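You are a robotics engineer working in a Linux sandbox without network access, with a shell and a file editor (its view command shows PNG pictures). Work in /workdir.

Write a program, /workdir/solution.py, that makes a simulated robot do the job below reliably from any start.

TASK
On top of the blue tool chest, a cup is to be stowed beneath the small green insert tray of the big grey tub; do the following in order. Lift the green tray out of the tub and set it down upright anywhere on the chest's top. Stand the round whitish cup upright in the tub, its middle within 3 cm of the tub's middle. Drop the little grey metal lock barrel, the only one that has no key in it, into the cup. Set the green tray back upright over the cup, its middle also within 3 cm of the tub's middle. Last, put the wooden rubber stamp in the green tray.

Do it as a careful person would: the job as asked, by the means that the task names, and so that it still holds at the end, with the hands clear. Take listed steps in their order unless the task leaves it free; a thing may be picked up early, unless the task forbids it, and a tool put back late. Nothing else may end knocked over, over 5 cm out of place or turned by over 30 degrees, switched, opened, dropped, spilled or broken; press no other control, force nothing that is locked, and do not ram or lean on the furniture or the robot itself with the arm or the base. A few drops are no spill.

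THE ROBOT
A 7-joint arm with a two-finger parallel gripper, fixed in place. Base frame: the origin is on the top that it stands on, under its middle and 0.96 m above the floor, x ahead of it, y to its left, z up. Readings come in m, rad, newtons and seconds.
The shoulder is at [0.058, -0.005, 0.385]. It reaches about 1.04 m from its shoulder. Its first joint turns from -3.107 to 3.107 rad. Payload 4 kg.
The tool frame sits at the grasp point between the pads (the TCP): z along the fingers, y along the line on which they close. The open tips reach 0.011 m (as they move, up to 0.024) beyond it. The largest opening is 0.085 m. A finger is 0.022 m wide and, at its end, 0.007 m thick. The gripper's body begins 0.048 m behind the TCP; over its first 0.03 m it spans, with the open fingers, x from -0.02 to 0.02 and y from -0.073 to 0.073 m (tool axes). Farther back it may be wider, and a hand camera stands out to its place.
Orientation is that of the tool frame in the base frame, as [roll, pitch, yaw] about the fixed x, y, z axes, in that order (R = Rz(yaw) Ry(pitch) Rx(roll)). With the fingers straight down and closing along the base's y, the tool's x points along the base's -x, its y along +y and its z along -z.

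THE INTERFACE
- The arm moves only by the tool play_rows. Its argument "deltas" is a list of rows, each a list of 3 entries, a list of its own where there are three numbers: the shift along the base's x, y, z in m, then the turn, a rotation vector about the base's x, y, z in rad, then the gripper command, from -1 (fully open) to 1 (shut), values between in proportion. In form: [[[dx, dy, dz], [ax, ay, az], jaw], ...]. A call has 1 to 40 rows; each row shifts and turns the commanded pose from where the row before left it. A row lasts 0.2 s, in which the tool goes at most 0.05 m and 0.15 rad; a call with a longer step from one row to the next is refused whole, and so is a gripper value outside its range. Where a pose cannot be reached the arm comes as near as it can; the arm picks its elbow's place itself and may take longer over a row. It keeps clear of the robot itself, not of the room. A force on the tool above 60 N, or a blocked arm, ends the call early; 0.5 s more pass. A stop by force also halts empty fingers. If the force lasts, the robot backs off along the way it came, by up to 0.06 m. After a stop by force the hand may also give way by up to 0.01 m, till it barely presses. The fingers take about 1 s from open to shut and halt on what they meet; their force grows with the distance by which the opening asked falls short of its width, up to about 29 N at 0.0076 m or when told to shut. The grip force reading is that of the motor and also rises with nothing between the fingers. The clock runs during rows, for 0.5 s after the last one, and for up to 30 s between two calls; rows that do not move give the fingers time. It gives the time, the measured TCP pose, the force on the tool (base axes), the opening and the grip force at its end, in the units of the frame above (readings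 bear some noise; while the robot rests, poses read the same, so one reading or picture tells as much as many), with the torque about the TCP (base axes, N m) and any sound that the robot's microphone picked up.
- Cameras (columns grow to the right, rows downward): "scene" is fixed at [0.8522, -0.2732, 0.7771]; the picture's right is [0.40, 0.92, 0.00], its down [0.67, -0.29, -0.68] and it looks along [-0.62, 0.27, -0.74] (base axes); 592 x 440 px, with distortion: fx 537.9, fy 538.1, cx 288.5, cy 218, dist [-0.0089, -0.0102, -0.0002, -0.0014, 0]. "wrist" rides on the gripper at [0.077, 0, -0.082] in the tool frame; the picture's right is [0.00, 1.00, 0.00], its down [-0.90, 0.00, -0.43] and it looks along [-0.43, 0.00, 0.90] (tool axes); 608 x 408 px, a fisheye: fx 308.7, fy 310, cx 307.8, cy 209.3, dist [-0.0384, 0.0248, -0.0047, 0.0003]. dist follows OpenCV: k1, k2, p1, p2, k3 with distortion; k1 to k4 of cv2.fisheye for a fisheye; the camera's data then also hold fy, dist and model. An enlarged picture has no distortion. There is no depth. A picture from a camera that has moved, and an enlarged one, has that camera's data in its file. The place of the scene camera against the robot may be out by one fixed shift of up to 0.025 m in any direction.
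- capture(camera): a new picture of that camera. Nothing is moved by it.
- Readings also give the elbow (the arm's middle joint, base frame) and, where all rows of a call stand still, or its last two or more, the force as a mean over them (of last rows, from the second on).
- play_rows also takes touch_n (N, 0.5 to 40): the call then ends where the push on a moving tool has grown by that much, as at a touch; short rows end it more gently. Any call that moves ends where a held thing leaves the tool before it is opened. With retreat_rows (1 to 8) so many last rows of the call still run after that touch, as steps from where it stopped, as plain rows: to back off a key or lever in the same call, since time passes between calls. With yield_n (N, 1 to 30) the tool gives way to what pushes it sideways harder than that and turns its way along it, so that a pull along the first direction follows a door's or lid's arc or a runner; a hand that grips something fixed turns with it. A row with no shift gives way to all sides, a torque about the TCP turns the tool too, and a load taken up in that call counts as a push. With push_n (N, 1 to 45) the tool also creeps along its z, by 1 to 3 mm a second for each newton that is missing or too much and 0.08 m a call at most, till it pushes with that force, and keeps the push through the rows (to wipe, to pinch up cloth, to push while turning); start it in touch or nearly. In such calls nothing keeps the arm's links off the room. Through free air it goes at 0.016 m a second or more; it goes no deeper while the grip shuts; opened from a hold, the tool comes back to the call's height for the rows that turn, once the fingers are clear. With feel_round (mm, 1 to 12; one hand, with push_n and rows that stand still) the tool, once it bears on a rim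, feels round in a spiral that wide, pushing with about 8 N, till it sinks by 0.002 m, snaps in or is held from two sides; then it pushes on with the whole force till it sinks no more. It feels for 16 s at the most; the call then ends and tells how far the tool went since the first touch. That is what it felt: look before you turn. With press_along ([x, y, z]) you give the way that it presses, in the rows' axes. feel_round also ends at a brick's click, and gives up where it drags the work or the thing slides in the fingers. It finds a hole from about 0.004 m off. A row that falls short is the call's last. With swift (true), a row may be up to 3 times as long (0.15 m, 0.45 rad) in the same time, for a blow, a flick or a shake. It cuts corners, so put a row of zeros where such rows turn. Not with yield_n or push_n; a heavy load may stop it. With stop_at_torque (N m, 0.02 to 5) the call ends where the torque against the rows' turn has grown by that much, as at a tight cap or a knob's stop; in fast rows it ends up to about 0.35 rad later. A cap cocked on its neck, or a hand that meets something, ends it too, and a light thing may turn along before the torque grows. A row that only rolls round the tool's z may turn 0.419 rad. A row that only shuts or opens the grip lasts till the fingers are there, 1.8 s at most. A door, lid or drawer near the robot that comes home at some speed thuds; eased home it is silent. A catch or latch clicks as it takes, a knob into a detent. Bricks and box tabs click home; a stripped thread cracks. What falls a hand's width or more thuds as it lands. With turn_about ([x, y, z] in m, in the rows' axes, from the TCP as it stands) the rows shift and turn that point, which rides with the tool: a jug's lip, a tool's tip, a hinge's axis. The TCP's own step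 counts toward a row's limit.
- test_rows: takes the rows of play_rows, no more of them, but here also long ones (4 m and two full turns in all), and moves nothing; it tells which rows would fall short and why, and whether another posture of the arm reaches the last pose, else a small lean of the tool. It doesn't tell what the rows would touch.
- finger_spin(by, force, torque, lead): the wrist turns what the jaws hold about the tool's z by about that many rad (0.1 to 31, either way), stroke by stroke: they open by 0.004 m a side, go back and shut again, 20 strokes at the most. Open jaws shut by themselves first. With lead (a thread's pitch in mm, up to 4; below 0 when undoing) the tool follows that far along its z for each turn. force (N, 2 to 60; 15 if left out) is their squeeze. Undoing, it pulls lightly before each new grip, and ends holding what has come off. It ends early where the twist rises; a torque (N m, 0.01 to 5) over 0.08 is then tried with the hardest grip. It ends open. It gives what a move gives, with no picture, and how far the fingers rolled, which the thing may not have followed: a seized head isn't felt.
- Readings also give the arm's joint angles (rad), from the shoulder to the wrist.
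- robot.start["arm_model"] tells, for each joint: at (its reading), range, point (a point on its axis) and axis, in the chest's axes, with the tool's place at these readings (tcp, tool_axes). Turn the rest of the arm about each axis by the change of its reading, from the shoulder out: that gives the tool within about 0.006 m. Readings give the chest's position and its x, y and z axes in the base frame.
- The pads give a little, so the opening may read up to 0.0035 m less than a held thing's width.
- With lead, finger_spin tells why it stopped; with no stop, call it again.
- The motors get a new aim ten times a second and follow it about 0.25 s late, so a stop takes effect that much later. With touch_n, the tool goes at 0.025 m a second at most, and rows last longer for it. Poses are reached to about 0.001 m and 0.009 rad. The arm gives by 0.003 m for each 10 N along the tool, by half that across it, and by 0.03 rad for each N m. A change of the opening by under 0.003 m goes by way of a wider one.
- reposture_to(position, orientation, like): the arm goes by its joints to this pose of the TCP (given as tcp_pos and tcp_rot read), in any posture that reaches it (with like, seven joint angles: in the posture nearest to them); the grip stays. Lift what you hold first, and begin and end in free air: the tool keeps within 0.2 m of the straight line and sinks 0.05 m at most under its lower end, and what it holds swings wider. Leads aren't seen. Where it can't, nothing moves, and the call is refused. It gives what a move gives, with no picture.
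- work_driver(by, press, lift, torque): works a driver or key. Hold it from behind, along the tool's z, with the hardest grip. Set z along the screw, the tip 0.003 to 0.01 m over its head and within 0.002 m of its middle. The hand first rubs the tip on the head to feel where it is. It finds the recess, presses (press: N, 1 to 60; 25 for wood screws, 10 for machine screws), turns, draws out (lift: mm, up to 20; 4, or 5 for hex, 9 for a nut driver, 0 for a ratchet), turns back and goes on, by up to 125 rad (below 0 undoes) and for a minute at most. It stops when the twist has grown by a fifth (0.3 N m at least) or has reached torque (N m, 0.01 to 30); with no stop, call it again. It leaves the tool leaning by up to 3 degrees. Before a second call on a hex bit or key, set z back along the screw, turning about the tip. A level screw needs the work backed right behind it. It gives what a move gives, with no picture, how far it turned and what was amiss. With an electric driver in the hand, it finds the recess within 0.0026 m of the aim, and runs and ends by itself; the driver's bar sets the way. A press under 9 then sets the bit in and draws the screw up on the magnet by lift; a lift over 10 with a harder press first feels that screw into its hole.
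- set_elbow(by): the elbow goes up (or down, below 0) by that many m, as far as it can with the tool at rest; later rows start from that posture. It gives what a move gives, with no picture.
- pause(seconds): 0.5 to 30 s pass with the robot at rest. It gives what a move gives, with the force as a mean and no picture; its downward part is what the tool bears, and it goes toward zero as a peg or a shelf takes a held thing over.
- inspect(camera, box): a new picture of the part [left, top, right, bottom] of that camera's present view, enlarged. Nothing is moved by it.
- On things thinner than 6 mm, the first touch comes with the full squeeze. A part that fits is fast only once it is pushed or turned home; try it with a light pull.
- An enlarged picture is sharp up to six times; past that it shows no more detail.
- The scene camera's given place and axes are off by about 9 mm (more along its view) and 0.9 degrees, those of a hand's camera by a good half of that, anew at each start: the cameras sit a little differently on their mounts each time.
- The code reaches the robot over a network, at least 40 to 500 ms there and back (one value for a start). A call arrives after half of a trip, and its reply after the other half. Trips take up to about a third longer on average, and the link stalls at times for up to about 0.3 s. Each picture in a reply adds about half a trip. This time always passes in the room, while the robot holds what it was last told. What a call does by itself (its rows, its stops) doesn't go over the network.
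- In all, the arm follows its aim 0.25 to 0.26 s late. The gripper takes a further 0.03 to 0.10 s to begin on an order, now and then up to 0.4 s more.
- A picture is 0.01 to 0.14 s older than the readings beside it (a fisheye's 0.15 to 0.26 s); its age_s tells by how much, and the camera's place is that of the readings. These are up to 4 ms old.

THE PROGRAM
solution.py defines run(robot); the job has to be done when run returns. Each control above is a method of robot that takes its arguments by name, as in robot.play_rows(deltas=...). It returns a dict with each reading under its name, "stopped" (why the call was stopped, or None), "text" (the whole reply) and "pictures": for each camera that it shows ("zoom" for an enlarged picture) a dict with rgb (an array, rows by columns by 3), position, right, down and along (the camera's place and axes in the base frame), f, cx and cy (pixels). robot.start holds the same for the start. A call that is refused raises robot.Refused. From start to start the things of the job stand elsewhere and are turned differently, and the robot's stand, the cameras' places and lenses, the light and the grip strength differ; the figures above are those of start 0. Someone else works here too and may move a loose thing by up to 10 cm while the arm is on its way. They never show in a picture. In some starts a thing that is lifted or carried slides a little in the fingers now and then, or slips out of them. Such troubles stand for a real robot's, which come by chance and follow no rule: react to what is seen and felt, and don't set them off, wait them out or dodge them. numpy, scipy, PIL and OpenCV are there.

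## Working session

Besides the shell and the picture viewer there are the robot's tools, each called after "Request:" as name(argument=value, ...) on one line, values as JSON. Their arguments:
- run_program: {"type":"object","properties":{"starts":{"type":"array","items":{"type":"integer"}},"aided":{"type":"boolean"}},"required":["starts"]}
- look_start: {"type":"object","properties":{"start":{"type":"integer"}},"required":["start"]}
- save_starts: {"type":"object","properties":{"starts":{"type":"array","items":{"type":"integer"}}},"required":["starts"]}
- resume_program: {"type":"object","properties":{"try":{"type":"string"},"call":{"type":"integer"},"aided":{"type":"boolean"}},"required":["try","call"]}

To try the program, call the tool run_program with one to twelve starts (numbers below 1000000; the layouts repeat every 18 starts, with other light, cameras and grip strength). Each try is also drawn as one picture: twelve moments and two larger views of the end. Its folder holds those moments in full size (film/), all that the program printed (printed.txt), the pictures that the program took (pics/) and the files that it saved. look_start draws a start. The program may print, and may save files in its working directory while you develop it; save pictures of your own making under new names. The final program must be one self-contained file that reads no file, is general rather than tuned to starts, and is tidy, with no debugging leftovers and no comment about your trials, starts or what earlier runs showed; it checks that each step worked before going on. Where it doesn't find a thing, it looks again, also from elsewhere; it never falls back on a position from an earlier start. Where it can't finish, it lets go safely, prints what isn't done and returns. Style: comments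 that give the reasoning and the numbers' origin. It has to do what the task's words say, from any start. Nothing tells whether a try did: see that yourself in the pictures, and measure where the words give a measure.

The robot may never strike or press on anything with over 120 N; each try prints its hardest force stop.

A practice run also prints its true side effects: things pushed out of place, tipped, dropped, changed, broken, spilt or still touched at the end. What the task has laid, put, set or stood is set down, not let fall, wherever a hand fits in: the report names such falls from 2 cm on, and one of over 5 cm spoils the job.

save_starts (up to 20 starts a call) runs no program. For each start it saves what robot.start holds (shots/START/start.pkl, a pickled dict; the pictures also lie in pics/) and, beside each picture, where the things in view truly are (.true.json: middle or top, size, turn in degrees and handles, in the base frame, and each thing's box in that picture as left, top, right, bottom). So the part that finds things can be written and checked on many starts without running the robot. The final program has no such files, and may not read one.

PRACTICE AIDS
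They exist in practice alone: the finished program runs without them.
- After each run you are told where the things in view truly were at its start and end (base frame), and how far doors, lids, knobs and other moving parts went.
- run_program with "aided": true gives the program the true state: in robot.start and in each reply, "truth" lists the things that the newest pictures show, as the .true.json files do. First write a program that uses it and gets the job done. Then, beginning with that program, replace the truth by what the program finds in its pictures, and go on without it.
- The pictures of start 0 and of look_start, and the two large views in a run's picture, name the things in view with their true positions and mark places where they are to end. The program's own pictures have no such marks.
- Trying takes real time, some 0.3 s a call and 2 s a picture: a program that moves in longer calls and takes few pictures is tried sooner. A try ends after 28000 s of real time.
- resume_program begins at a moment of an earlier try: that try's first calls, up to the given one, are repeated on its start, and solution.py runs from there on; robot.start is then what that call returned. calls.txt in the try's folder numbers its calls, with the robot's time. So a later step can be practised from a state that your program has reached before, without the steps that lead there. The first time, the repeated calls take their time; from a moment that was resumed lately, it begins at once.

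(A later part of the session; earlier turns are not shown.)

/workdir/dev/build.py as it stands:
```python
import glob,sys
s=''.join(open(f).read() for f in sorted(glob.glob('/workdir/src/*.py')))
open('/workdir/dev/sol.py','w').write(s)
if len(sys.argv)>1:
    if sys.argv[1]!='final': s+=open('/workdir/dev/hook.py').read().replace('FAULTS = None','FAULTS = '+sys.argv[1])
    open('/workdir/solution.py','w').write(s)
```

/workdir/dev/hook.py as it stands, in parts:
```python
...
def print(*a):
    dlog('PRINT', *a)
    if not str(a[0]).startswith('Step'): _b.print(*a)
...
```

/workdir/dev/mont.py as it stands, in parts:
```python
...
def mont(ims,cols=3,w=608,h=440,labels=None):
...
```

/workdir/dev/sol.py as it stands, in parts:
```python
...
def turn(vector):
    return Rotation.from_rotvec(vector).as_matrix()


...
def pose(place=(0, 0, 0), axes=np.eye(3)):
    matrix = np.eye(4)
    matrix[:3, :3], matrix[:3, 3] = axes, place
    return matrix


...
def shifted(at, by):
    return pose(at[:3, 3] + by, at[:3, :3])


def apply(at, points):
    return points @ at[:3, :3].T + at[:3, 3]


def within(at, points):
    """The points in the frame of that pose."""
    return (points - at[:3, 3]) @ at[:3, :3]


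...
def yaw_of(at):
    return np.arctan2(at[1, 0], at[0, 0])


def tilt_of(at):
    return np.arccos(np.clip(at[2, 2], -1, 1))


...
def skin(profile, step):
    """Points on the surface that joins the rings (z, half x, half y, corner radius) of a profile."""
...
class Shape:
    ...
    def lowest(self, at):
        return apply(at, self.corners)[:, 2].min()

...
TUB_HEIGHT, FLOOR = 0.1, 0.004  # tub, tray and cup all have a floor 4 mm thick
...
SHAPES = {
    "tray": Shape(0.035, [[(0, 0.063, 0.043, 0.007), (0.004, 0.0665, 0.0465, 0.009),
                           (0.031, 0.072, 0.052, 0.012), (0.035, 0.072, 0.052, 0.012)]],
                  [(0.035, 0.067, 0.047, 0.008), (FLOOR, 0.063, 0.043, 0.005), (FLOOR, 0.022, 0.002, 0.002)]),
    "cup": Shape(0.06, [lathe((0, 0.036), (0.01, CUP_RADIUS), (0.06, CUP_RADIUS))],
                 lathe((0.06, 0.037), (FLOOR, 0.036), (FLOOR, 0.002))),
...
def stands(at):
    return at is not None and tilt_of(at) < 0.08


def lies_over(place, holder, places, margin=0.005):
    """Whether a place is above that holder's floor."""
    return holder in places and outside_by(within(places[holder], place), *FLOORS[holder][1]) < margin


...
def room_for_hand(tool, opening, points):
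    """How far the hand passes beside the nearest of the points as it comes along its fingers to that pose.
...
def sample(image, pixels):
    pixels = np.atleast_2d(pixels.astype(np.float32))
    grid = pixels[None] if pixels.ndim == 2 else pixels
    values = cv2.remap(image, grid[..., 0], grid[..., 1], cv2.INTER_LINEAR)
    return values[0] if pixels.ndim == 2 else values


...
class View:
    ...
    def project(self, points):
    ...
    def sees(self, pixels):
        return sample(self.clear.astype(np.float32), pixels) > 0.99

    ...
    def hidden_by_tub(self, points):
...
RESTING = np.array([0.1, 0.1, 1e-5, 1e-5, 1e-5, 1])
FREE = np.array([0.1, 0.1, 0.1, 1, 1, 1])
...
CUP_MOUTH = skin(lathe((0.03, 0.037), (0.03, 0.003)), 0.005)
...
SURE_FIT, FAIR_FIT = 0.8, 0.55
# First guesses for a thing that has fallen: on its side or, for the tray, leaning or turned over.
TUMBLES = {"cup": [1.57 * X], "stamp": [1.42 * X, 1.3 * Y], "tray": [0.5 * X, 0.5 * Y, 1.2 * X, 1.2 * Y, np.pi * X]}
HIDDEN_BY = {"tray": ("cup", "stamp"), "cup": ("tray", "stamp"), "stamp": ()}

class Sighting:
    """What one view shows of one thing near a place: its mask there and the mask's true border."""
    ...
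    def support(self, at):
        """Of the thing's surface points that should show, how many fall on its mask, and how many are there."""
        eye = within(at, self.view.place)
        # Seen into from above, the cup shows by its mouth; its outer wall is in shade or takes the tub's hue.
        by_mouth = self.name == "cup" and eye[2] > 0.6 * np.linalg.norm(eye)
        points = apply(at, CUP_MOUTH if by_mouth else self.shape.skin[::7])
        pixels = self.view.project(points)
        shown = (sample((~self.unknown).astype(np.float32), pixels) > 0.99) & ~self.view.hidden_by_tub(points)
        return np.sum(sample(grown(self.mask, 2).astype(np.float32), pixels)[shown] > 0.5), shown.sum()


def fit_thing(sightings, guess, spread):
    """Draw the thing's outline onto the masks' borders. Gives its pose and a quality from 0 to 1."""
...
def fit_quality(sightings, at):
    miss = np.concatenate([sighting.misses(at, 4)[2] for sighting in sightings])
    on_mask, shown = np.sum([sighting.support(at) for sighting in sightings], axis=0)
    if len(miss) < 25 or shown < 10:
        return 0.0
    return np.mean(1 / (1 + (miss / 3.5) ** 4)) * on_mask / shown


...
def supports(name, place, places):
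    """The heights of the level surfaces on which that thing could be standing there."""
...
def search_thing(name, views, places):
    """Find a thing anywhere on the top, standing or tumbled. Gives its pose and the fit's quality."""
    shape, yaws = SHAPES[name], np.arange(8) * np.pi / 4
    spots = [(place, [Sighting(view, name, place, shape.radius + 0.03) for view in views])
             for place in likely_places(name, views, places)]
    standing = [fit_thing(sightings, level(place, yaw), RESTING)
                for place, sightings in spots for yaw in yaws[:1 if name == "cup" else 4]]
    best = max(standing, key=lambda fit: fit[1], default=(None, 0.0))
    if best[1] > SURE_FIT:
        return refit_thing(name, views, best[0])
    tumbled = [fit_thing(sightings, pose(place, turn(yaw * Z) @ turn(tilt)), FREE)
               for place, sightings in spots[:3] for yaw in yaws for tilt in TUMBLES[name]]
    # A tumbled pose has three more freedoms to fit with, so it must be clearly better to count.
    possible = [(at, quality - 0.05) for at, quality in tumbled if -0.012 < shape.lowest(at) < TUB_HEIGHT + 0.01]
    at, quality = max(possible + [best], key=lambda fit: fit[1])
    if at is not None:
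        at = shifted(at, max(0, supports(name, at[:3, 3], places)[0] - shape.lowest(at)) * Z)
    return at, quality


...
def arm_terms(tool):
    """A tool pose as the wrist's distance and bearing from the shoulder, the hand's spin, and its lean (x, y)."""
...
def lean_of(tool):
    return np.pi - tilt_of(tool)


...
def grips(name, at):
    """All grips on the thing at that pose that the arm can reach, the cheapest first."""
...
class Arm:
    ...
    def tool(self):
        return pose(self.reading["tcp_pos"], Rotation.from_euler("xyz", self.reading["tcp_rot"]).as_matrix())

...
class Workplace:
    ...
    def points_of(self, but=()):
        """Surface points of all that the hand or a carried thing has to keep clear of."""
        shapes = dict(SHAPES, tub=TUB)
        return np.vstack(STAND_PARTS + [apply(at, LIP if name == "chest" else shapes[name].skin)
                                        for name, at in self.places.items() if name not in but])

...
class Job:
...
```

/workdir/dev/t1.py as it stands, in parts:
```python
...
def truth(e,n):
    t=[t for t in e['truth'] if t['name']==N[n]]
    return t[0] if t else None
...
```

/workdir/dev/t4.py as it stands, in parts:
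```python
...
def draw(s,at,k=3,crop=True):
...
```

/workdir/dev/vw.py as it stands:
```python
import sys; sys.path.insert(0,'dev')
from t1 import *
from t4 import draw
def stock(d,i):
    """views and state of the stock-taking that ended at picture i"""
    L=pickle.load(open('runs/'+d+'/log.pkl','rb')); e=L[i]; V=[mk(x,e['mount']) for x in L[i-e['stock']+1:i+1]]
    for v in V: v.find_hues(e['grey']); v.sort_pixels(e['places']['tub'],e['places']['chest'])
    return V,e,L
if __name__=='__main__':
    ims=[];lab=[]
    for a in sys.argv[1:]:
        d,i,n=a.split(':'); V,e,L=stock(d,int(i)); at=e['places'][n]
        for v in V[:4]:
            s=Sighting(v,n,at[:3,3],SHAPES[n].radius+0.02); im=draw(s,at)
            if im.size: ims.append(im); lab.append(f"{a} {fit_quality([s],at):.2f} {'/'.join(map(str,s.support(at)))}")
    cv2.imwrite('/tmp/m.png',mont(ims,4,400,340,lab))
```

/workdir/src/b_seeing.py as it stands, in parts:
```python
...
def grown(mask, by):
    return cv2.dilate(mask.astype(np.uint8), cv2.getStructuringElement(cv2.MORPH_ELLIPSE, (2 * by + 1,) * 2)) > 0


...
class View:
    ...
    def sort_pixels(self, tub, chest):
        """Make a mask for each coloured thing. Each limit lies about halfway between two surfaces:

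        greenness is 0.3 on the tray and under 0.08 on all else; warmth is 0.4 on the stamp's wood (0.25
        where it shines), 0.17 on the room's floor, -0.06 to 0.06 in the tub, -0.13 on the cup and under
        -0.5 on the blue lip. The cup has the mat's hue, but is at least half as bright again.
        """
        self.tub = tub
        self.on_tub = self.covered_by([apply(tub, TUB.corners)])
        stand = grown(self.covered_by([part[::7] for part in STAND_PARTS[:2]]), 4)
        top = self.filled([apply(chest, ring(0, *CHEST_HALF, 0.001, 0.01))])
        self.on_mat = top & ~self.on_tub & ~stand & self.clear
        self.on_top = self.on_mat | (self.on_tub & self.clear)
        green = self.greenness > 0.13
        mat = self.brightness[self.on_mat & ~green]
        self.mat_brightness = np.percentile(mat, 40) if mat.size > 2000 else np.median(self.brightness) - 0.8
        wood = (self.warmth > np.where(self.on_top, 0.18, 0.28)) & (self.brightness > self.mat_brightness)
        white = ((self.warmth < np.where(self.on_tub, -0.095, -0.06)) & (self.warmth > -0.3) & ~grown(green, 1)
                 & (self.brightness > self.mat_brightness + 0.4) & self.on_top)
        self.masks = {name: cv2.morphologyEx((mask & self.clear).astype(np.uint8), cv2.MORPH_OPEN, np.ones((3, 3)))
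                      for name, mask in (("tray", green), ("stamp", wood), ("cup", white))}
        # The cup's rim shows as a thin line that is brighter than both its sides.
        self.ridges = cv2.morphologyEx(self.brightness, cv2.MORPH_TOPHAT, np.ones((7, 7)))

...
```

View /tmp/m.png

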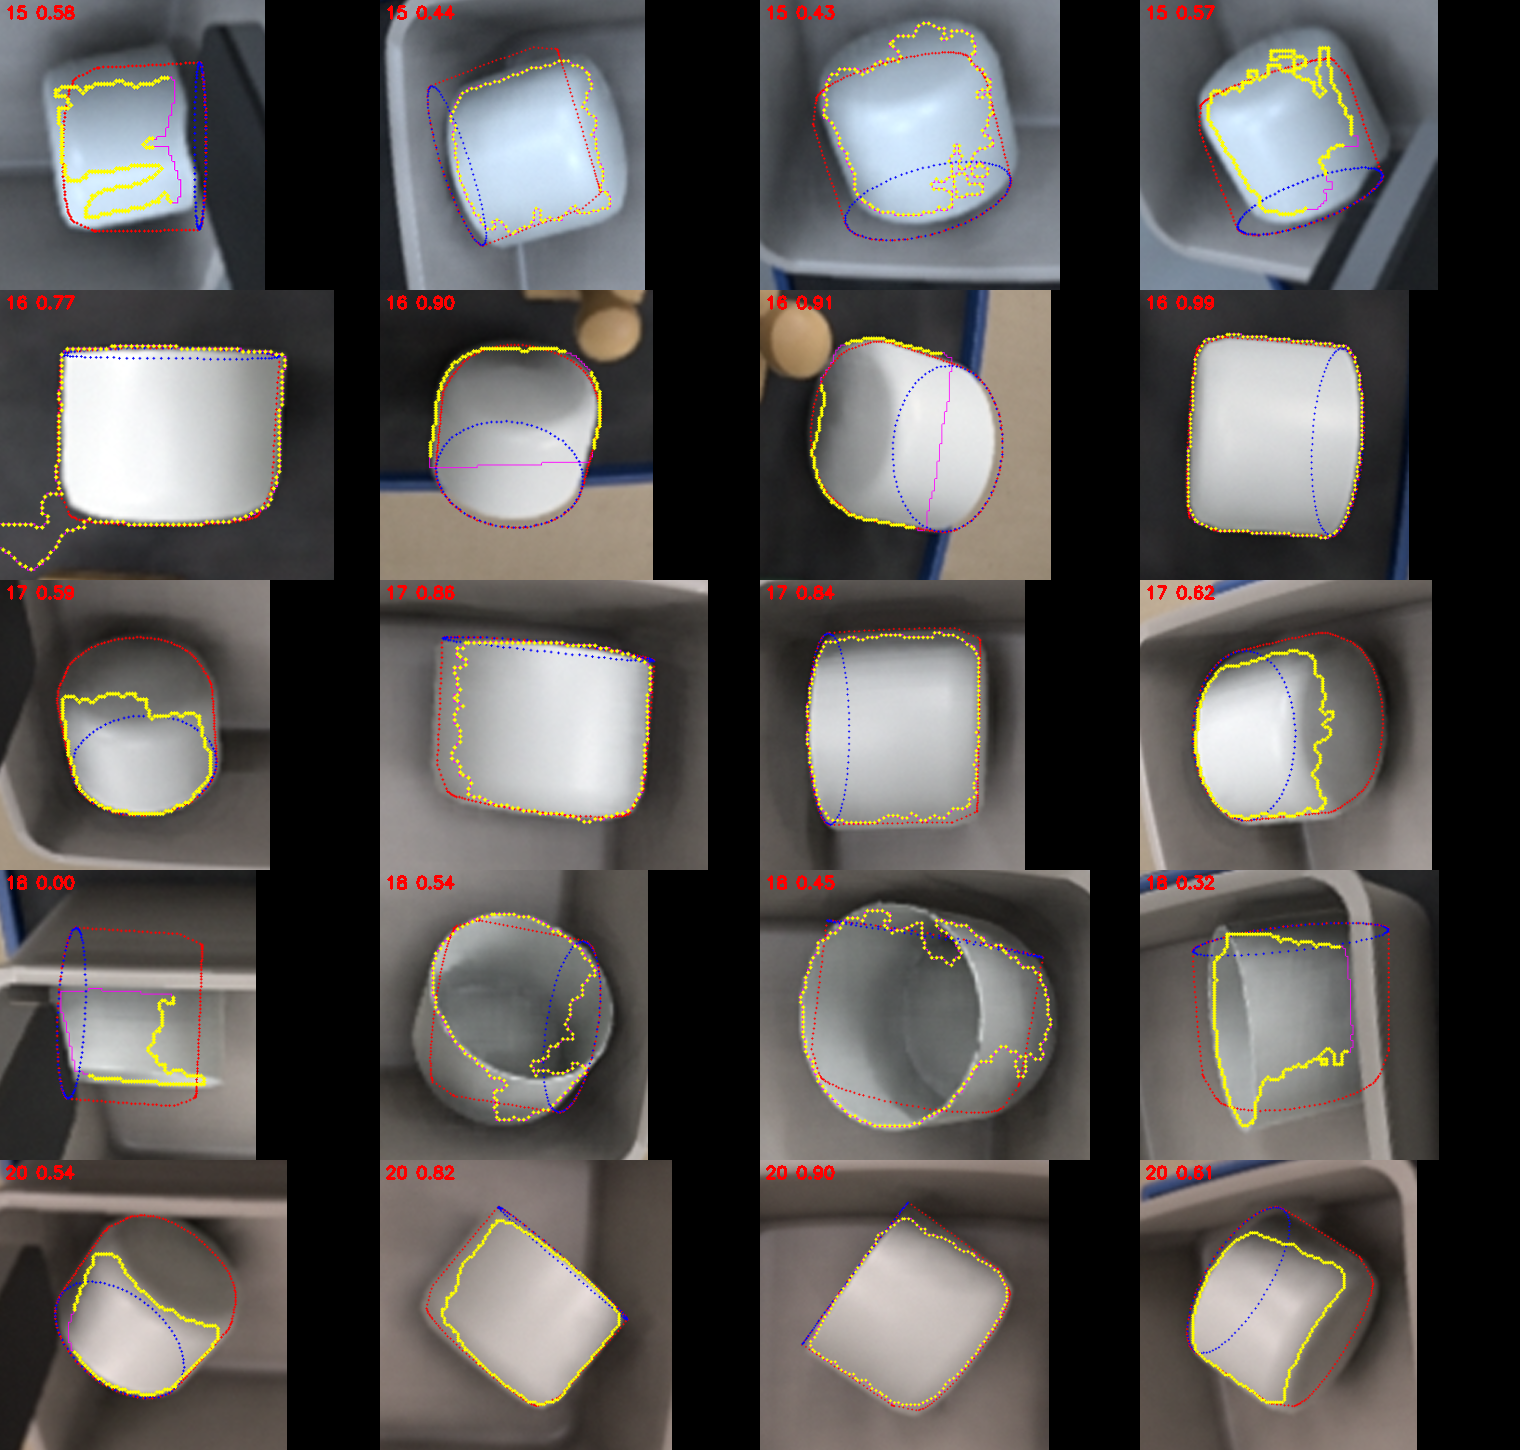

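```bash
cd /workdir && cat > dev/p1.py <<'EOF'
import sys; sys.path.insert(0,'dev')
from vw import *
L=pickle.load(open('runs/011_start16/log.pkl','rb')); e=L[42]
class R: start=e['last']
j=Job(R); j.place.places=dict(e['places']); j.place.found=set(e['found'])
at=j.place.places['cup']; print(np.round(at,3))
own=apply(at,SHAPES['cup'].skin); others=j.place.points_of(but=['cup'])
for g in grips('cup',at):
    print('lean %.0f'%np.degrees(lean_of(g.tool)),np.round(g.tool[:3,3],3),'own %.3f'%room_for_hand(g.tool,g.opening,own),'others %.3f'%room_for_hand(g.tool,g.opening,others), np.round(arm_terms(g.tool),2))
EOF
python3 dev/p1.py | head -40; python3 - <<'EOF'
import pickle,numpy as np
s=pickle.load(open('/workdir/shots/0/start.pkl','rb')); 
m=s['arm_model']; print(m if not isinstance(m,dict) else {k:v for k,v in m.items()})
EOF
```

```text
[[ 0.998 -0.043 -0.044  0.455]
 [-0.046 -0.033 -0.998 -0.182]
 [ 0.042  0.999 -0.035  0.047]
 [ 0.     0.     0.     1.   ]]
lean 52 [ 0.415 -0.212  0.053] own 0.001 others 0.030 [ 0.56 -0.93 -0.67  0.9  -0.07]
lean 52 [ 0.492 -0.216  0.056] own -0.000 others 0.030 [ 0.61 -0.83 -0.77  0.9  -0.07]
lean 54 [ 0.414 -0.212  0.043] own -0.000 others 0.016 [ 0.53 -1.   -0.48  0.9  -0.26]
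lean 54 [ 0.488 -0.216  0.066] own 0.001 others 0.030 [ 0.58 -0.9  -0.58  0.9  -0.26]
lean 53 [ 0.418 -0.213  0.063] own 0.000 others 0.030 [ 0.6  -0.86 -0.86  0.92  0.12]
lean 53 [ 0.494 -0.216  0.046] own 0.000 others 0.018 [ 0.65 -0.77 -0.94  0.92  0.12]
lean 59 [ 0.416 -0.212  0.032] own -1.000 others -1.000 [ 0.51 -1.07 -0.28  0.92 -0.46]
lean 59 [ 0.482 -0.216  0.074] own 0.000 others 0.025 [ 0.54 -0.97 -0.38  0.92 -0.46]
lean 57 [ 0.424 -0.213  0.072] own -0.000 others 0.026 [ 0.64 -0.79 -1.04  0.95  0.31]
lean 57 [ 0.492 -0.215  0.036] own -0.000 others 0.000 [ 0.69 -0.72 -1.11  0.95  0.31]
lean 43 [ 0.415 -0.211  0.055] own -0.003 others 0.030 [ 0.54 -0.89 -0.71  0.75 -0.07]
lean 43 [ 0.492 -0.214  0.058] own -0.004 others 0.030 [ 0.59 -0.79 -0.81  0.75 -0.07]
lean 46 [ 0.414 -0.21   0.044] own -0.004 others 0.016 [ 0.5  -0.98 -0.52  0.75 -0.28]
lean 46 [ 0.488 -0.215  0.067] own -0.003 others 0.030 [ 0.55 -0.87 -0.63  0.75 -0.28]
lean 45 [ 0.418 -0.211  0.064] own -0.003 others 0.030 [ 0.58 -0.81 -0.89  0.77  0.15]
lean 45 [ 0.494 -0.214  0.047] own -0.003 others 0.025 [ 0.64 -0.73 -0.97  0.77  0.15]
lean 57 [ 0.492 -0.215  0.036] own -0.000 others 0.000 [ 0.69 -0.72  2.03  0.95  0.31]
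lean 57 [ 0.424 -0.213  0.072] own -0.000 others 0.026 [ 0.64 -0.79  2.1   0.95  0.31]
lean 52 [ 0.416 -0.21   0.034] own -1.000 others -1.000 [ 0.47 -1.07 -0.33  0.77 -0.5 ]
lean 52 [ 0.481 -0.215  0.075] own -0.003 others 0.030 [ 0.51 -0.96 -0.44  0.77 -0.5 ]
lean 50 [ 0.424 -0.212  0.073] own -0.004 others 0.030 [ 0.63 -0.74 -1.05  0.79  0.36]
lean 50 [ 0.493 -0.214  0.037] own -0.004 others 0.005 [ 0.68 -0.67 -1.12  0.79  0.36]
lean 50 [ 0.493 -0.214  0.037] own -0.004 others 0.005 [ 0.68 -0.67  2.02  0.79  0.36]
lean 61 [ 0.42  -0.21   0.024] own -1.000 others -1.000 [ 0.45 -1.15 -0.15  0.79 -0.71]
lean 50 [ 0.424 -0.212  0.073] own -0.004 others 0.030 [ 0.63 -0.74  2.09  0.79  0.36]
lean 61 [ 0.473 -0.214  0.081] own -0.004 others 0.024 [ 0.47 -1.05 -0.25  0.79 -0.71]
lean 58 [ 0.432 -0.213  0.08 ] own -0.003 others 0.025 [ 0.67 -0.68 -1.21  0.84  0.57]
lean 58 [ 0.49  -0.213  0.027] own -1.000 others -1.000 [ 0.72 -0.63 -1.26  0.84  0.57]
lean 58 [ 0.49  -0.213  0.027] own -1.000 others -1.000 [ 0.72 -0.63  1.88  0.84  0.57]
lean 58 [ 0.432 -0.213  0.08 ] own -0.003 others 0.025 [ 0.67 -0.68  1.93  0.84  0.57]
{'at': [-0.48136, 0.65328, 0.30927, 1.30202, -0.19897, 1.21597, -2.34241], 'range': [[-3.05433, 3.05433], [-2.19911, 2.19911], [-3.05433, 3.05433], [0.03491, 2.53073], [-3.05433, 3.05433], [-2.04204, 2.04204], [-3.05433, 3.05433]], 'point': [[0.06, 0.0, -0.1283], [0.0575, -0.0048, 0.0], [0.1679, -0.0696, 0.1671], [0.2854, -0.1241, 0.333], [0.4258, -0.2597, 0.2595], [0.4951, -0.3308, 0.2227], [0.4953, -0.3307, 0.0552]], 'axis': [[0.0, 0.0, 1.0], [0.463, 0.8863, 0.0], [-0.5387, 0.2814, -0.7941], [0.6554, 0.7323, -0.185], [-0.6535, 0.6726, 0.3472], [0.7173, 0.6968, 0.0004], [-0.0005, 0.0, 1.0]], 'slides': [False, False, False, False, False, False, False], 'tcp':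 [0.4954, -0.3307, -0.0868], 'tool_axes': [[-1.0, 0.0007, -0.0005], [0.0007, 1.0, 0.0], [0.0005, 0.0, -1.0]]}
```

```bash
cd /workdir && ls shots/0 shots/0/pics; python3 - <<'EOF'
import cv2,glob,numpy as np,json
ims=[cv2.imread(glob.glob(f'/workdir/shots/{s}/pics/*scene.png')[0]) for s in (0,3,7,12)]
ims=[cv2.resize(i,(592,440)) for i in ims]
cv2.imwrite('/tmp/m.png',np.vstack([np.hstack(ims[:2]),np.hstack(ims[2:])]))
seen={}
import pickle
for d in sorted(glob.glob('/workdir/runs/01[01]_*')):
    L=pickle.load(open(d+'/log.pkl','rb')); y0=[t for t in L[0]['truth'] if t['name']=='tool chest top'][0]['top'][1]
    for e in L:
        for t in e['truth']:
            c=t.get('centre',t.get('top'))
            if c: seen.setdefault(t['name'],set()).add((c[0],round(c[1]-y0,2),c[2],str(t.get('size'))))
for k,v in seen.items():
    if k not in('parts tray','spare pot','torn-seal barrel','rubber stamp','key tote'): print(k,sorted(v)[:2])
EOF
```

```text
shots/0:
pics
start.pkl

shots/0/pics:
000_scene.json
000_scene.png
000_scene.true.json
000_wrist.json
000_wrist.png
000_wrist.true.jsonTraceback (most recent call last):
  File "<stdin>", line 8, in <module>
IndexError: list index out of range
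```

View /tmp/m.png

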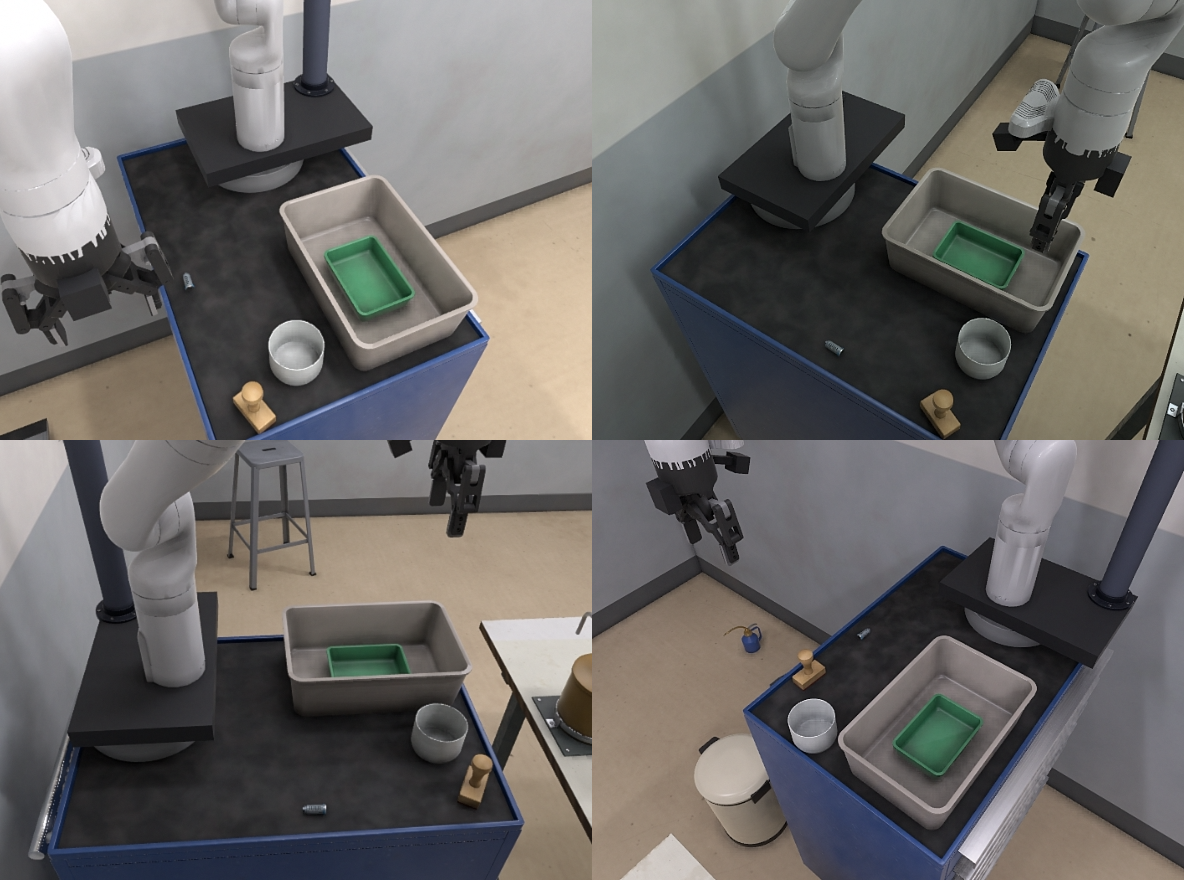

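```bash
cd /workdir && python3 - <<'EOF'
p='src/b_seeing.py'; s=open(p).read()
s=s.replace('''# First guesses for a thing that has fallen: on its side or, for the tray, leaning or turned over.
TUMBLES = {"cup": [1.57 * X], "stamp": [1.42 * X, 1.3 * Y], "tray": [0.5 * X, 0.5 * Y, 1.2 * X, 1.2 * Y, np.pi * X]}
''','''# First guesses for a thing that has fallen: flat on a side, or leaning on something.
TUMBLES = {"cup": [(np.pi / 2 * X, RESTING), (0.5 * X, FREE), (0.9 * X, FREE)],
           "stamp": [(1.42 * X, FREE), (1.3 * Y, FREE)],
           "tray": [(np.pi * X, RESTING)] + [(tilt * axis, FREE) for tilt in (0.5, 1.2) for axis in (X, Y)]}
''')
s=s.replace('''        eye = within(at, self.view.place)
        # Seen into from above, the cup shows by its mouth; its outer wall is in shade or takes the tub's hue.
        by_mouth = self.name == "cup" and eye[2] > 0.6 * np.linalg.norm(eye)
        points = apply(at, CUP_MOUTH if by_mouth else self.shape.skin[::7])
''','''        points, eye = apply(at, self.shape.skin[::7]), within(at, self.view.place)
        if self.name == "cup":
            # Its mouth and upper side show well; the lower wall is in shade or takes on the tub's hue.
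            into_mouth = eye[2] > 0.6 * np.linalg.norm(eye)
            points = apply(at, CUP_MOUTH) if into_mouth else points[points[:, 2] > at[2, 3] + 0.015]
''')
s=s.replace('''    tumbled = [fit_thing(sightings, pose(place, turn(yaw * Z) @ turn(tilt)), FREE)
               for place, sightings in spots[:3] for yaw in yaws for tilt in TUMBLES[name]]
    # A tumbled pose has three more freedoms to fit with, so it must be clearly better to count.
    possible = [(at, quality - 0.05) for at, quality in tumbled if -0.012 < shape.lowest(at) < TUB_HEIGHT + 0.01]
    at, quality = max(possible + [best], key=lambda fit: fit[1])
    if at is not None:
        at = shifted(at, max(0, supports(name, at[:3, 3], places)[0] - shape.lowest(at)) * Z)
    return at, quality
''','''    for (place, sightings), yaw, (tilt, spread) in itertools.product(spots[:3], yaws, TUMBLES[name]):
        guess = pose(place, turn(yaw * Z) @ turn(tilt))
        at, quality = fit_thing(sightings, shifted(guess, (place[2] - shape.height / 2 - shape.lowest(guess)) * Z), spread)
        # With more guesses and more freedoms to fit with, a tumbled pose must be clearly better to count.
        quality -= 0.05 if spread is RESTING else 0.1
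        if quality > best[1] and -0.012 < shape.lowest(at) < TUB_HEIGHT + 0.01:
            best = shifted(at, max(0, supports(name, at[:3, 3], places)[0] - shape.lowest(at)) * Z), quality
    return best
''')
open(p,'w').write(s)
EOF
python3 dev/build.py
cat > dev/reg3.py <<'EOF'
import sys; sys.path.insert(0,'dev')
from vw import *
import sol
name=sys.argv[1]; ims=[];lab=[]
for a in sys.argv[2:]:
    d,i=a.split(':'); i=int(i); V,e,L=stock(d,i)
    t=[truth(x,name) for x in L[i-e['stock']+1:i+1] if truth(x,name)][-1]; c=np.array(t['centre'])
    for W in ([V[:2],V] if len(V)>2 else [V]):
        fits=[]; f=sol.fit_thing
        def g(*a): r=f(*a); fits.append(r); return r
        t0=time.time(); sol.fit_thing=g; at,q=sol.search_thing(name,W,e['places']); sol.fit_thing=f
        top=[]
        for x,y in sorted(fits,key=lambda x:-x[1]):
            if all(np.linalg.norm(x[:3,2]-z[:3,2])>0.3 for z,_ in top): top.append((x,y))
        print(a,len(W),'true',t['yaw'],t['tilt'],'got q %.2f'%q,np.round((at[:3,3]-c)*1000).tolist(),'yaw %.0f tilt %.0f'%(np.degrees(yaw_of(at)),np.degrees(tilt_of(at))),'|',['%.2f t%.0f a%.0f'%(y,np.degrees(tilt_of(x)),np.degrees(np.arctan2(x[1,2],x[0,2]))) for x,y in top[:4]],'%.0fs'%(time.time()-t0),flush=True)
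    for v in V[:4]:
        s=Sighting(v,name,c,SHAPES[name].radius+0.03); im=draw(s,at)
        if im.size: ims.append(im); lab.append(f"{a[4:]} {fit_quality([s],at):.2f} {'/'.join(map(str,s.support(at)))}")
cv2.imwrite('/tmp/m.png',mont(ims,4,340,260,lab))
EOF
export OMP_NUM_THREADS=1; python3 dev/reg3.py cup 011_start15:33 011_start16:42 011_start17:37 011_start18:43 011_start20:38
```

```text
011_start15:33 2 true -79.0 90 got q 0.73 [-9.0, 1.0, 4.0] yaw -88 tilt 77 | ['0.83 t77 a-173', '0.62 t90 a-158', '0.61 t76 a97', '0.60 t51 a121'] 1s
011_start15:33 4 true -79.0 90 got q 0.53 [-12.0, 3.0, 0.0] yaw -83 tilt 90 | ['0.62 t49 a106', '0.59 t65 a-173', '0.58 t90 a-173', '0.53 t58 a-152'] 2s
011_start16:42 2 true 177.0 90 got q 0.74 [3.0, 1.0, -1.0] yaw -4 tilt 90 | ['0.79 t90 a-94', '0.69 t84 a89', '0.57 t90 a-21', '0.46 t43 a-110'] 0s
011_start16:42 4 true 177.0 90 got q 0.81 [2.0, 0.0, -1.0] yaw -4 tilt 90 | ['0.86 t90 a-94', '0.64 t88 a88', '0.49 t90 a-41', '0.45 t90 a-168'] 2s
011_start17:37 2 true -1.0 90 got q 0.91 [2.0, 2.0, -1.0] yaw 179 tilt 90 | ['0.96 t90 a89', '0.77 t90 a1', '0.60 t71 a89', '0.49 t66 a-1'] 1s
011_start17:37 4 true -1.0 90 got q 0.88 [1.0, 2.0, -1.0] yaw 179 tilt 90 | ['0.93 t90 a89', '0.64 t90 a3', '0.63 t71 a88', '0.55 t90 a43'] 2s
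011_start18:43 2 true -74.0 45 got q 0.63 [-2.0, -1.0, 2.0] yaw 147 tilt 45 | ['0.73 t45 a89', '0.59 t79 a-8', '0.55 t90 a-34', '0.55 t90 a34'] 1s
011_start18:43 4 true -74.0 45 got q 0.64 [-2.0, -0.0, 2.0] yaw -158 tilt 45 | ['0.74 t45 a89', '0.51 t18 a88', '0.48 t90 a26', '0.48 t74 a-9'] 2s
011_start20:38 2 true 144.0 90 got q 0.87 [1.0, 1.0, -1.0] yaw 145 tilt 90 | ['0.92 t90 a55', '0.65 t90 a-35', '0.64 t90 a-11', '0.59 t90 a145'] 1s
011_start20:38 4 true 144.0 90 got q 0.88 [0.0, 1.0, -1.0] yaw 145 tilt 90 | ['0.93 t90 a55', '0.62 t90 a145', '0.56 t69 a54', '0.54 t90 a-36'] 2s
```

```bash
cd /workdir && python3 - <<'EOF'
import sys; sys.path.insert(0,'dev')
from vw import *
ims=[];lab=[]
for d,i in (('011_start15',33),('011_start18',43),('011_start17',37)):
  V,e,L=stock(d,i); t=[truth(x,'cup') for x in L[i-3:i+1] if truth(x,'cup')][-1]; c=np.array(t['centre']); print(e['grey'])
  for v in V[1:3]:
    x,y=v.project(c).astype(int); sl=np.s_[max(y-80,0):y+80,max(x-90,0):x+90]
    ims.append(cv2.resize(v.picture['rgb'][sl][...,::-1],None,fx=2,fy=2)); lab.append(d)
    w=cv2.applyColorMap(np.clip((v.warmth[sl]+0.25)/0.35*255,0,255).astype(np.uint8),cv2.COLORMAP_JET); ims.append(cv2.resize(w,None,fx=2,fy=2)); lab.append('warmth -.25...1')
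cv2.imwrite('/tmp/m.png',mont(ims,4,360,320,lab))
EOF
```

```text
[89.39123  94.17566  98.213875]
[104.29083 100.47122  94.02436]
[103.92594  98.38782  93.19269]
```

View /tmp/m.png

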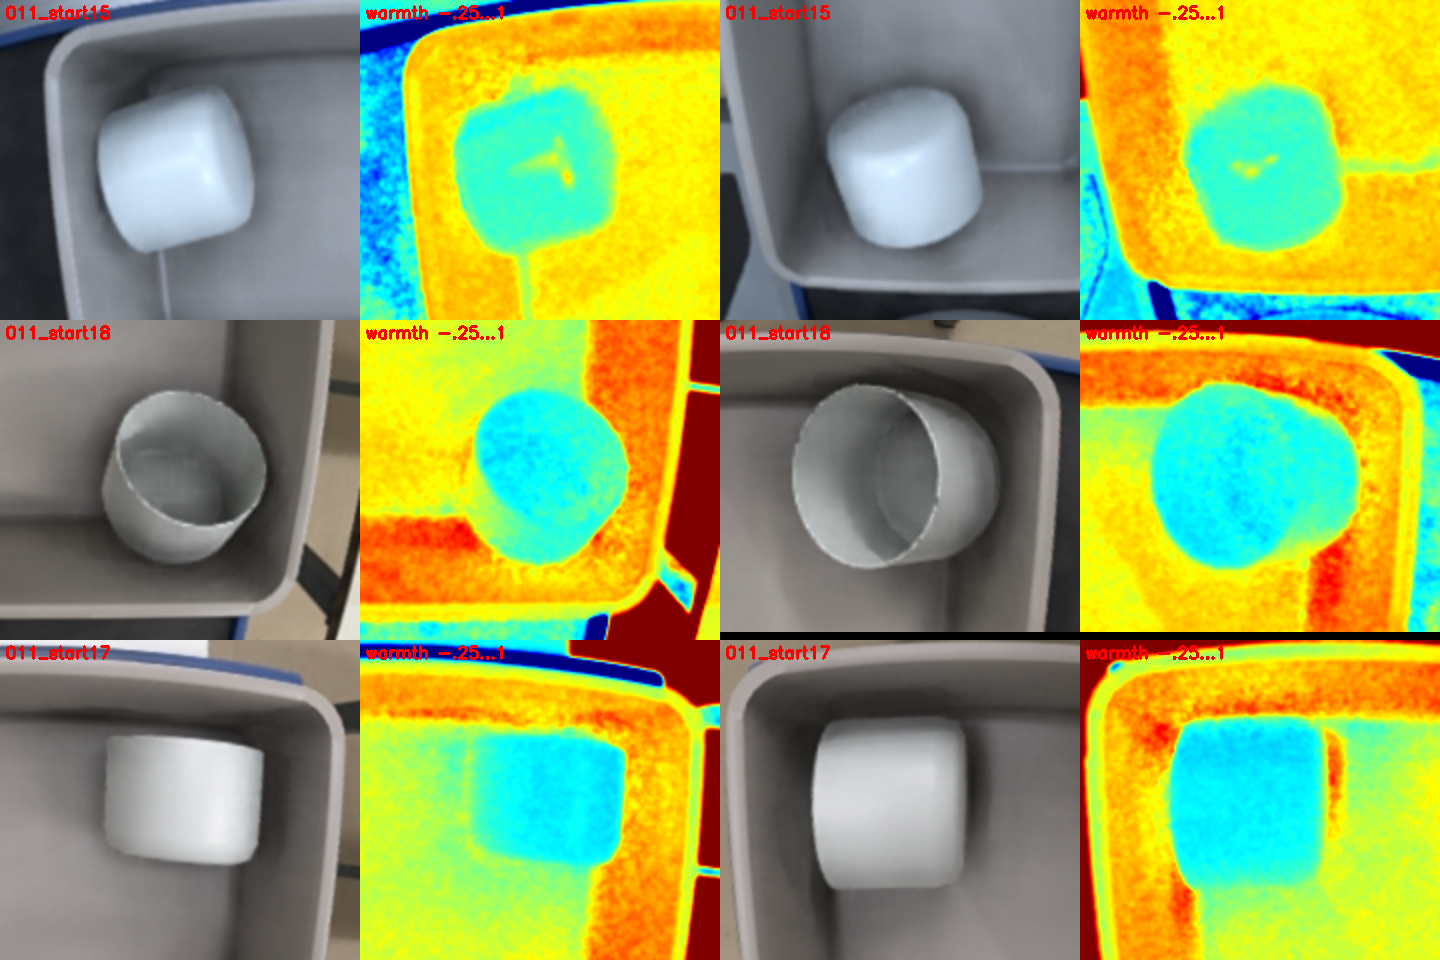

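```bash
cd /workdir && cat > dev/col3.py <<'EOF'
import sys; sys.path.insert(0,'dev')
from vw import *
for d in sorted(glob.glob('runs/0[01][019]_*')):
    L=pickle.load(open(d+'/log.pkl','rb')); idx=[i for i,e in enumerate(L) if 'stock' in e]
    V,e,_=stock(d[5:],idx[0]); tub=e['places']['tub']
    pts=apply(tub,skin([(FLOOR-0.05,0.125,0.075,0.01),(FLOOR-0.05,0.1,0.065,0.01)],0.005))
    def at(V,pts,hid=True,layer='warmth'):
        o=[]
        for v in V:
            p=v.project(pts); ok=v.sees(p)&~v.hidden_by_tub(pts); o.append(sample(getattr(v,layer),p)[ok])
        return np.concatenate(o)
    fl=np.median(at(V,pts)); gr=np.median(at(V,pts,layer='greenness')); cm=np.percentile(at(V,apply(e['places']['cup'],CUP_MOUTH)),[50,95])
    out='floor %.3f g %.3f cup on mat %.3f %.3f'%(fl,gr,*(cm-fl))
    for i in idx[1:]:
        V,e,_=stock(d[5:],i); c=e['places']['cup']
        if stands(c) and lies_over(c[:3,3],'tub',e['places']) and e['places']['tray'][2,3]<0.03:
            out+=' | in tub cup %.3f %.3f floor %.3f %.3f'%(*(np.percentile(at(V,apply(c,CUP_MOUTH)),[50,95])-fl),*(np.percentile(at(V,pts),[50,2])-fl)); break
    print(d[5:],out,flush=True)
EOF
python3 dev/col3.py
```

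```text
009_start0 floor -0.046 g -0.013 cup on mat -0.078 -0.063 | in tub cup -0.085 -0.069 floor 0.008 -0.088
009_start1 floor -0.040 g -0.011 cup on mat -0.084 -0.063 | in tub cup -0.089 -0.074 floor 0.010 -0.091
010_start10 floor -0.047 g -0.010 cup on mat -0.078 -0.058 | in tub cup -0.090 -0.069 floor 0.008 -0.095
010_start11 floor -0.043 g -0.011 cup on mat -0.080 -0.061 | in tub cup -0.079 -0.061 floor 0.011 -0.076
010_start12 floor -0.049 g -0.016 cup on mat -0.083 -0.060 | in tub cup -0.079 -0.055 floor 0.012 -0.075
010_start13 floor -0.043 g -0.009 cup on mat -0.078 -0.054 | in tub cup -0.086 -0.065 floor 0.014 -0.093
010_start2 floor -0.045 g -0.009 cup on mat -0.080 -0.060 | in tub cup -0.088 -0.072 floor 0.006 -0.088
010_start3 floor -0.053 g -0.014 cup on mat -0.076 -0.056 | in tub cup -0.085 -0.067 floor 0.010 -0.091
010_start4 floor -0.048 g -0.012 cup on mat -0.077 -0.058 | in tub cup -0.086 -0.071 floor 0.012 -0.092
010_start5 floor -0.047 g -0.009 cup on mat -0.075 -0.051 | in tub cup -0.085 -0.067 floor 0.015 -0.092
010_start6 floor -0.055 g -0.012 cup on mat -0.077 -0.056 | in tub cup -0.083 -0.066 floor 0.011 -0.088
010_start7 floor -0.051 g -0.009 cup on mat -0.076 -0.054 | in tub cup -0.085 -0.062 floor 0.013 -0.092
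010_start8 floor -0.049 g -0.012 cup on mat -0.079 -0.059 | in tub cup -0.087 -0.067 floor 0.010 -0.093
010_start9 floor -0.051 g -0.010 cup on mat -0.072 -0.054 | in tub cup -0.080 -0.063 floor 0.015 -0.090
011_start15 floor -0.046 g -0.011 cup on mat -0.081 -0.061
011_start16 floor -0.044 g -0.012 cup on mat -0.078 -0.054
011_start17 floor -0.058 g -0.011 cup on mat -0.077 -0.057
011_start18 floor -0.042 g -0.012 cup on mat -0.077 -0.060
011_start19 floor -0.055 g -0.014 cup on mat -0.069 -0.045 | in tub cup -0.080 -0.060 floor 0.013 -0.085
011_start20 floor -0.052 g -0.011 cup on mat -0.074 -0.050
011_start21 floor -0.047 g -0.010 cup on mat -0.082 -0.063 | in tub cup -0.090 -0.070 floor 0.001 -0.092
011_start22 floor -0.055 g -0.013 cup on mat -0.074 -0.056 | in tub cup -0.083 -0.067 floor 0.014 -0.089
```

```bash
cd /workdir && python3 - <<'EOF'
p='src/b_seeing.py'; s=open(p).read()
old=s[s.index("        white = ((self.warmth <"):s.index("        self.masks = {")]
new='''        # Where the cup is brighter than the tub, the camera washes out its hue by about this much.
        washed = 0.1 * np.maximum(0, self.brightness - np.median(np.r_[self.brightness[self.on_tub], 5]))
        cool = (self.warmth < np.where(self.on_tub, washed - 0.1, -0.06)) & (self.warmth > -0.3)
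        white = cool & ~grown(green, 1) & (self.brightness > self.mat_brightness + 0.4) & self.on_top
'''
s=s.replace(old,new)
open(p,'w').write(s)
EOF
python3 dev/build.py; export OMP_NUM_THREADS=1; python3 dev/reg3.py cup 011_start15:33 011_start16:42 011_start17:37 011_start18:43 011_start20:38;  (python3 dev/reg.py cup 010 0 > /tmp/a.txt & python3 dev/reg.py cup 010 1 > /tmp/b.txt; wait); sed 's/([^)]*)//g' /tmp/a.txt /tmp/b.txt
```

```text
011_start15:33 2 true -79.0 90 got q 0.85 [-1.0, -1.0, 0.0] yaw -81 tilt 90 | ['0.90 t90 a-171', '0.75 t72 a101', '0.70 t90 a19', '0.69 t90 a96'] 1s
011_start15:33 4 true -79.0 90 got q 0.86 [-2.0, -1.0, 0.0] yaw -80 tilt 90 | ['0.91 t90 a-170', '0.78 t90 a116', '0.71 t90 a-144', '0.71 t57 a100'] 2s
011_start16:42 2 true 177.0 90 got q 0.74 [3.0, 1.0, -1.0] yaw -4 tilt 90 | ['0.79 t90 a-94', '0.69 t84 a89', '0.57 t90 a-21', '0.46 t43 a-110'] 0s
011_start16:42 4 true 177.0 90 got q 0.81 [2.0, 0.0, -1.0] yaw -4 tilt 90 | ['0.86 t90 a-94', '0.64 t88 a88', '0.49 t90 a-41', '0.45 t90 a-168'] 2s
011_start17:37 2 true -1.0 90 got q 0.89 [2.0, 2.0, -1.0] yaw -177 tilt 90 | ['0.95 t84 a91', '0.81 t90 a2', '0.68 t57 a104', '0.62 t90 a60'] 1s
011_start17:37 4 true -1.0 90 got q 0.90 [1.0, 2.0, -1.0] yaw -180 tilt 90 | ['0.95 t90 a90', '0.67 t72 a89', '0.64 t90 a3', '0.60 t55 a105'] 2s
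011_start18:43 2 true -74.0 45 got q 0.64 [-2.0, -0.0, 2.0] yaw -130 tilt 45 | ['0.74 t45 a89', '0.61 t81 a-5', '0.58 t90 a-29', '0.57 t90 a33'] 1s
011_start18:43 4 true -74.0 45 got q 0.64 [-3.0, 0.0, 2.0] yaw 163 tilt 45 | ['0.74 t45 a88', '0.56 t90 a30', '0.53 t19 a88', '0.51 t73 a-7'] 3s
011_start20:38 2 true 144.0 90 got q 0.86 [0.0, 1.0, -1.0] yaw 144 tilt 90 | ['0.91 t83 a55', '0.67 t90 a-38', '0.65 t90 a141', '0.64 t90 a31'] 1s
011_start20:38 4 true 144.0 90 got q 0.91 [-1.0, 2.0, -1.0] yaw 144 tilt 90 | ['0.96 t90 a54', '0.64 t90 a142', '0.59 t90 a33', '0.57 t69 a52'] 3s
010_start10 0.96/0.79 0.95/0.79 0.98/0.87 0.98/0.75
010_start12 0.89/0.86 0.88/0.76 0.98/0.84 0.97/0.81
010_start2 0.95/0.80 0.95/0.78 0.95/0.78 0.98/0.94 0.98/0.90
010_start4 0.94/0.81 0.94/0.81 0.99/0.91 0.99/0.84
010_start6 0.97/0.86 0.94/0.84 0.97/0.80 0.97/0.94
010_start8 0.95/0.79 0.94/0.77 0.98/0.79 0.98/0.78
010_start11 0.96/0.83 0.97/0.85 0.99/0.80 0.99/0.84
010_start13 0.96/0.84 0.93/0.84 0.99/0.81 0.99/0.84
010_start3 0.92/0.77 0.87/0.76 0.98/0.78 0.98/0.72
010_start5 0.96/0.88 0.96/0.86 0.98/0.90 0.98/0.90
010_start7 0.92/0.78 0.92/0.74 0.99/0.79 0.97/0.79
010_start9 0.96/0.82 0.96/0.80 0.98/0.91 0.98/0.79
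```

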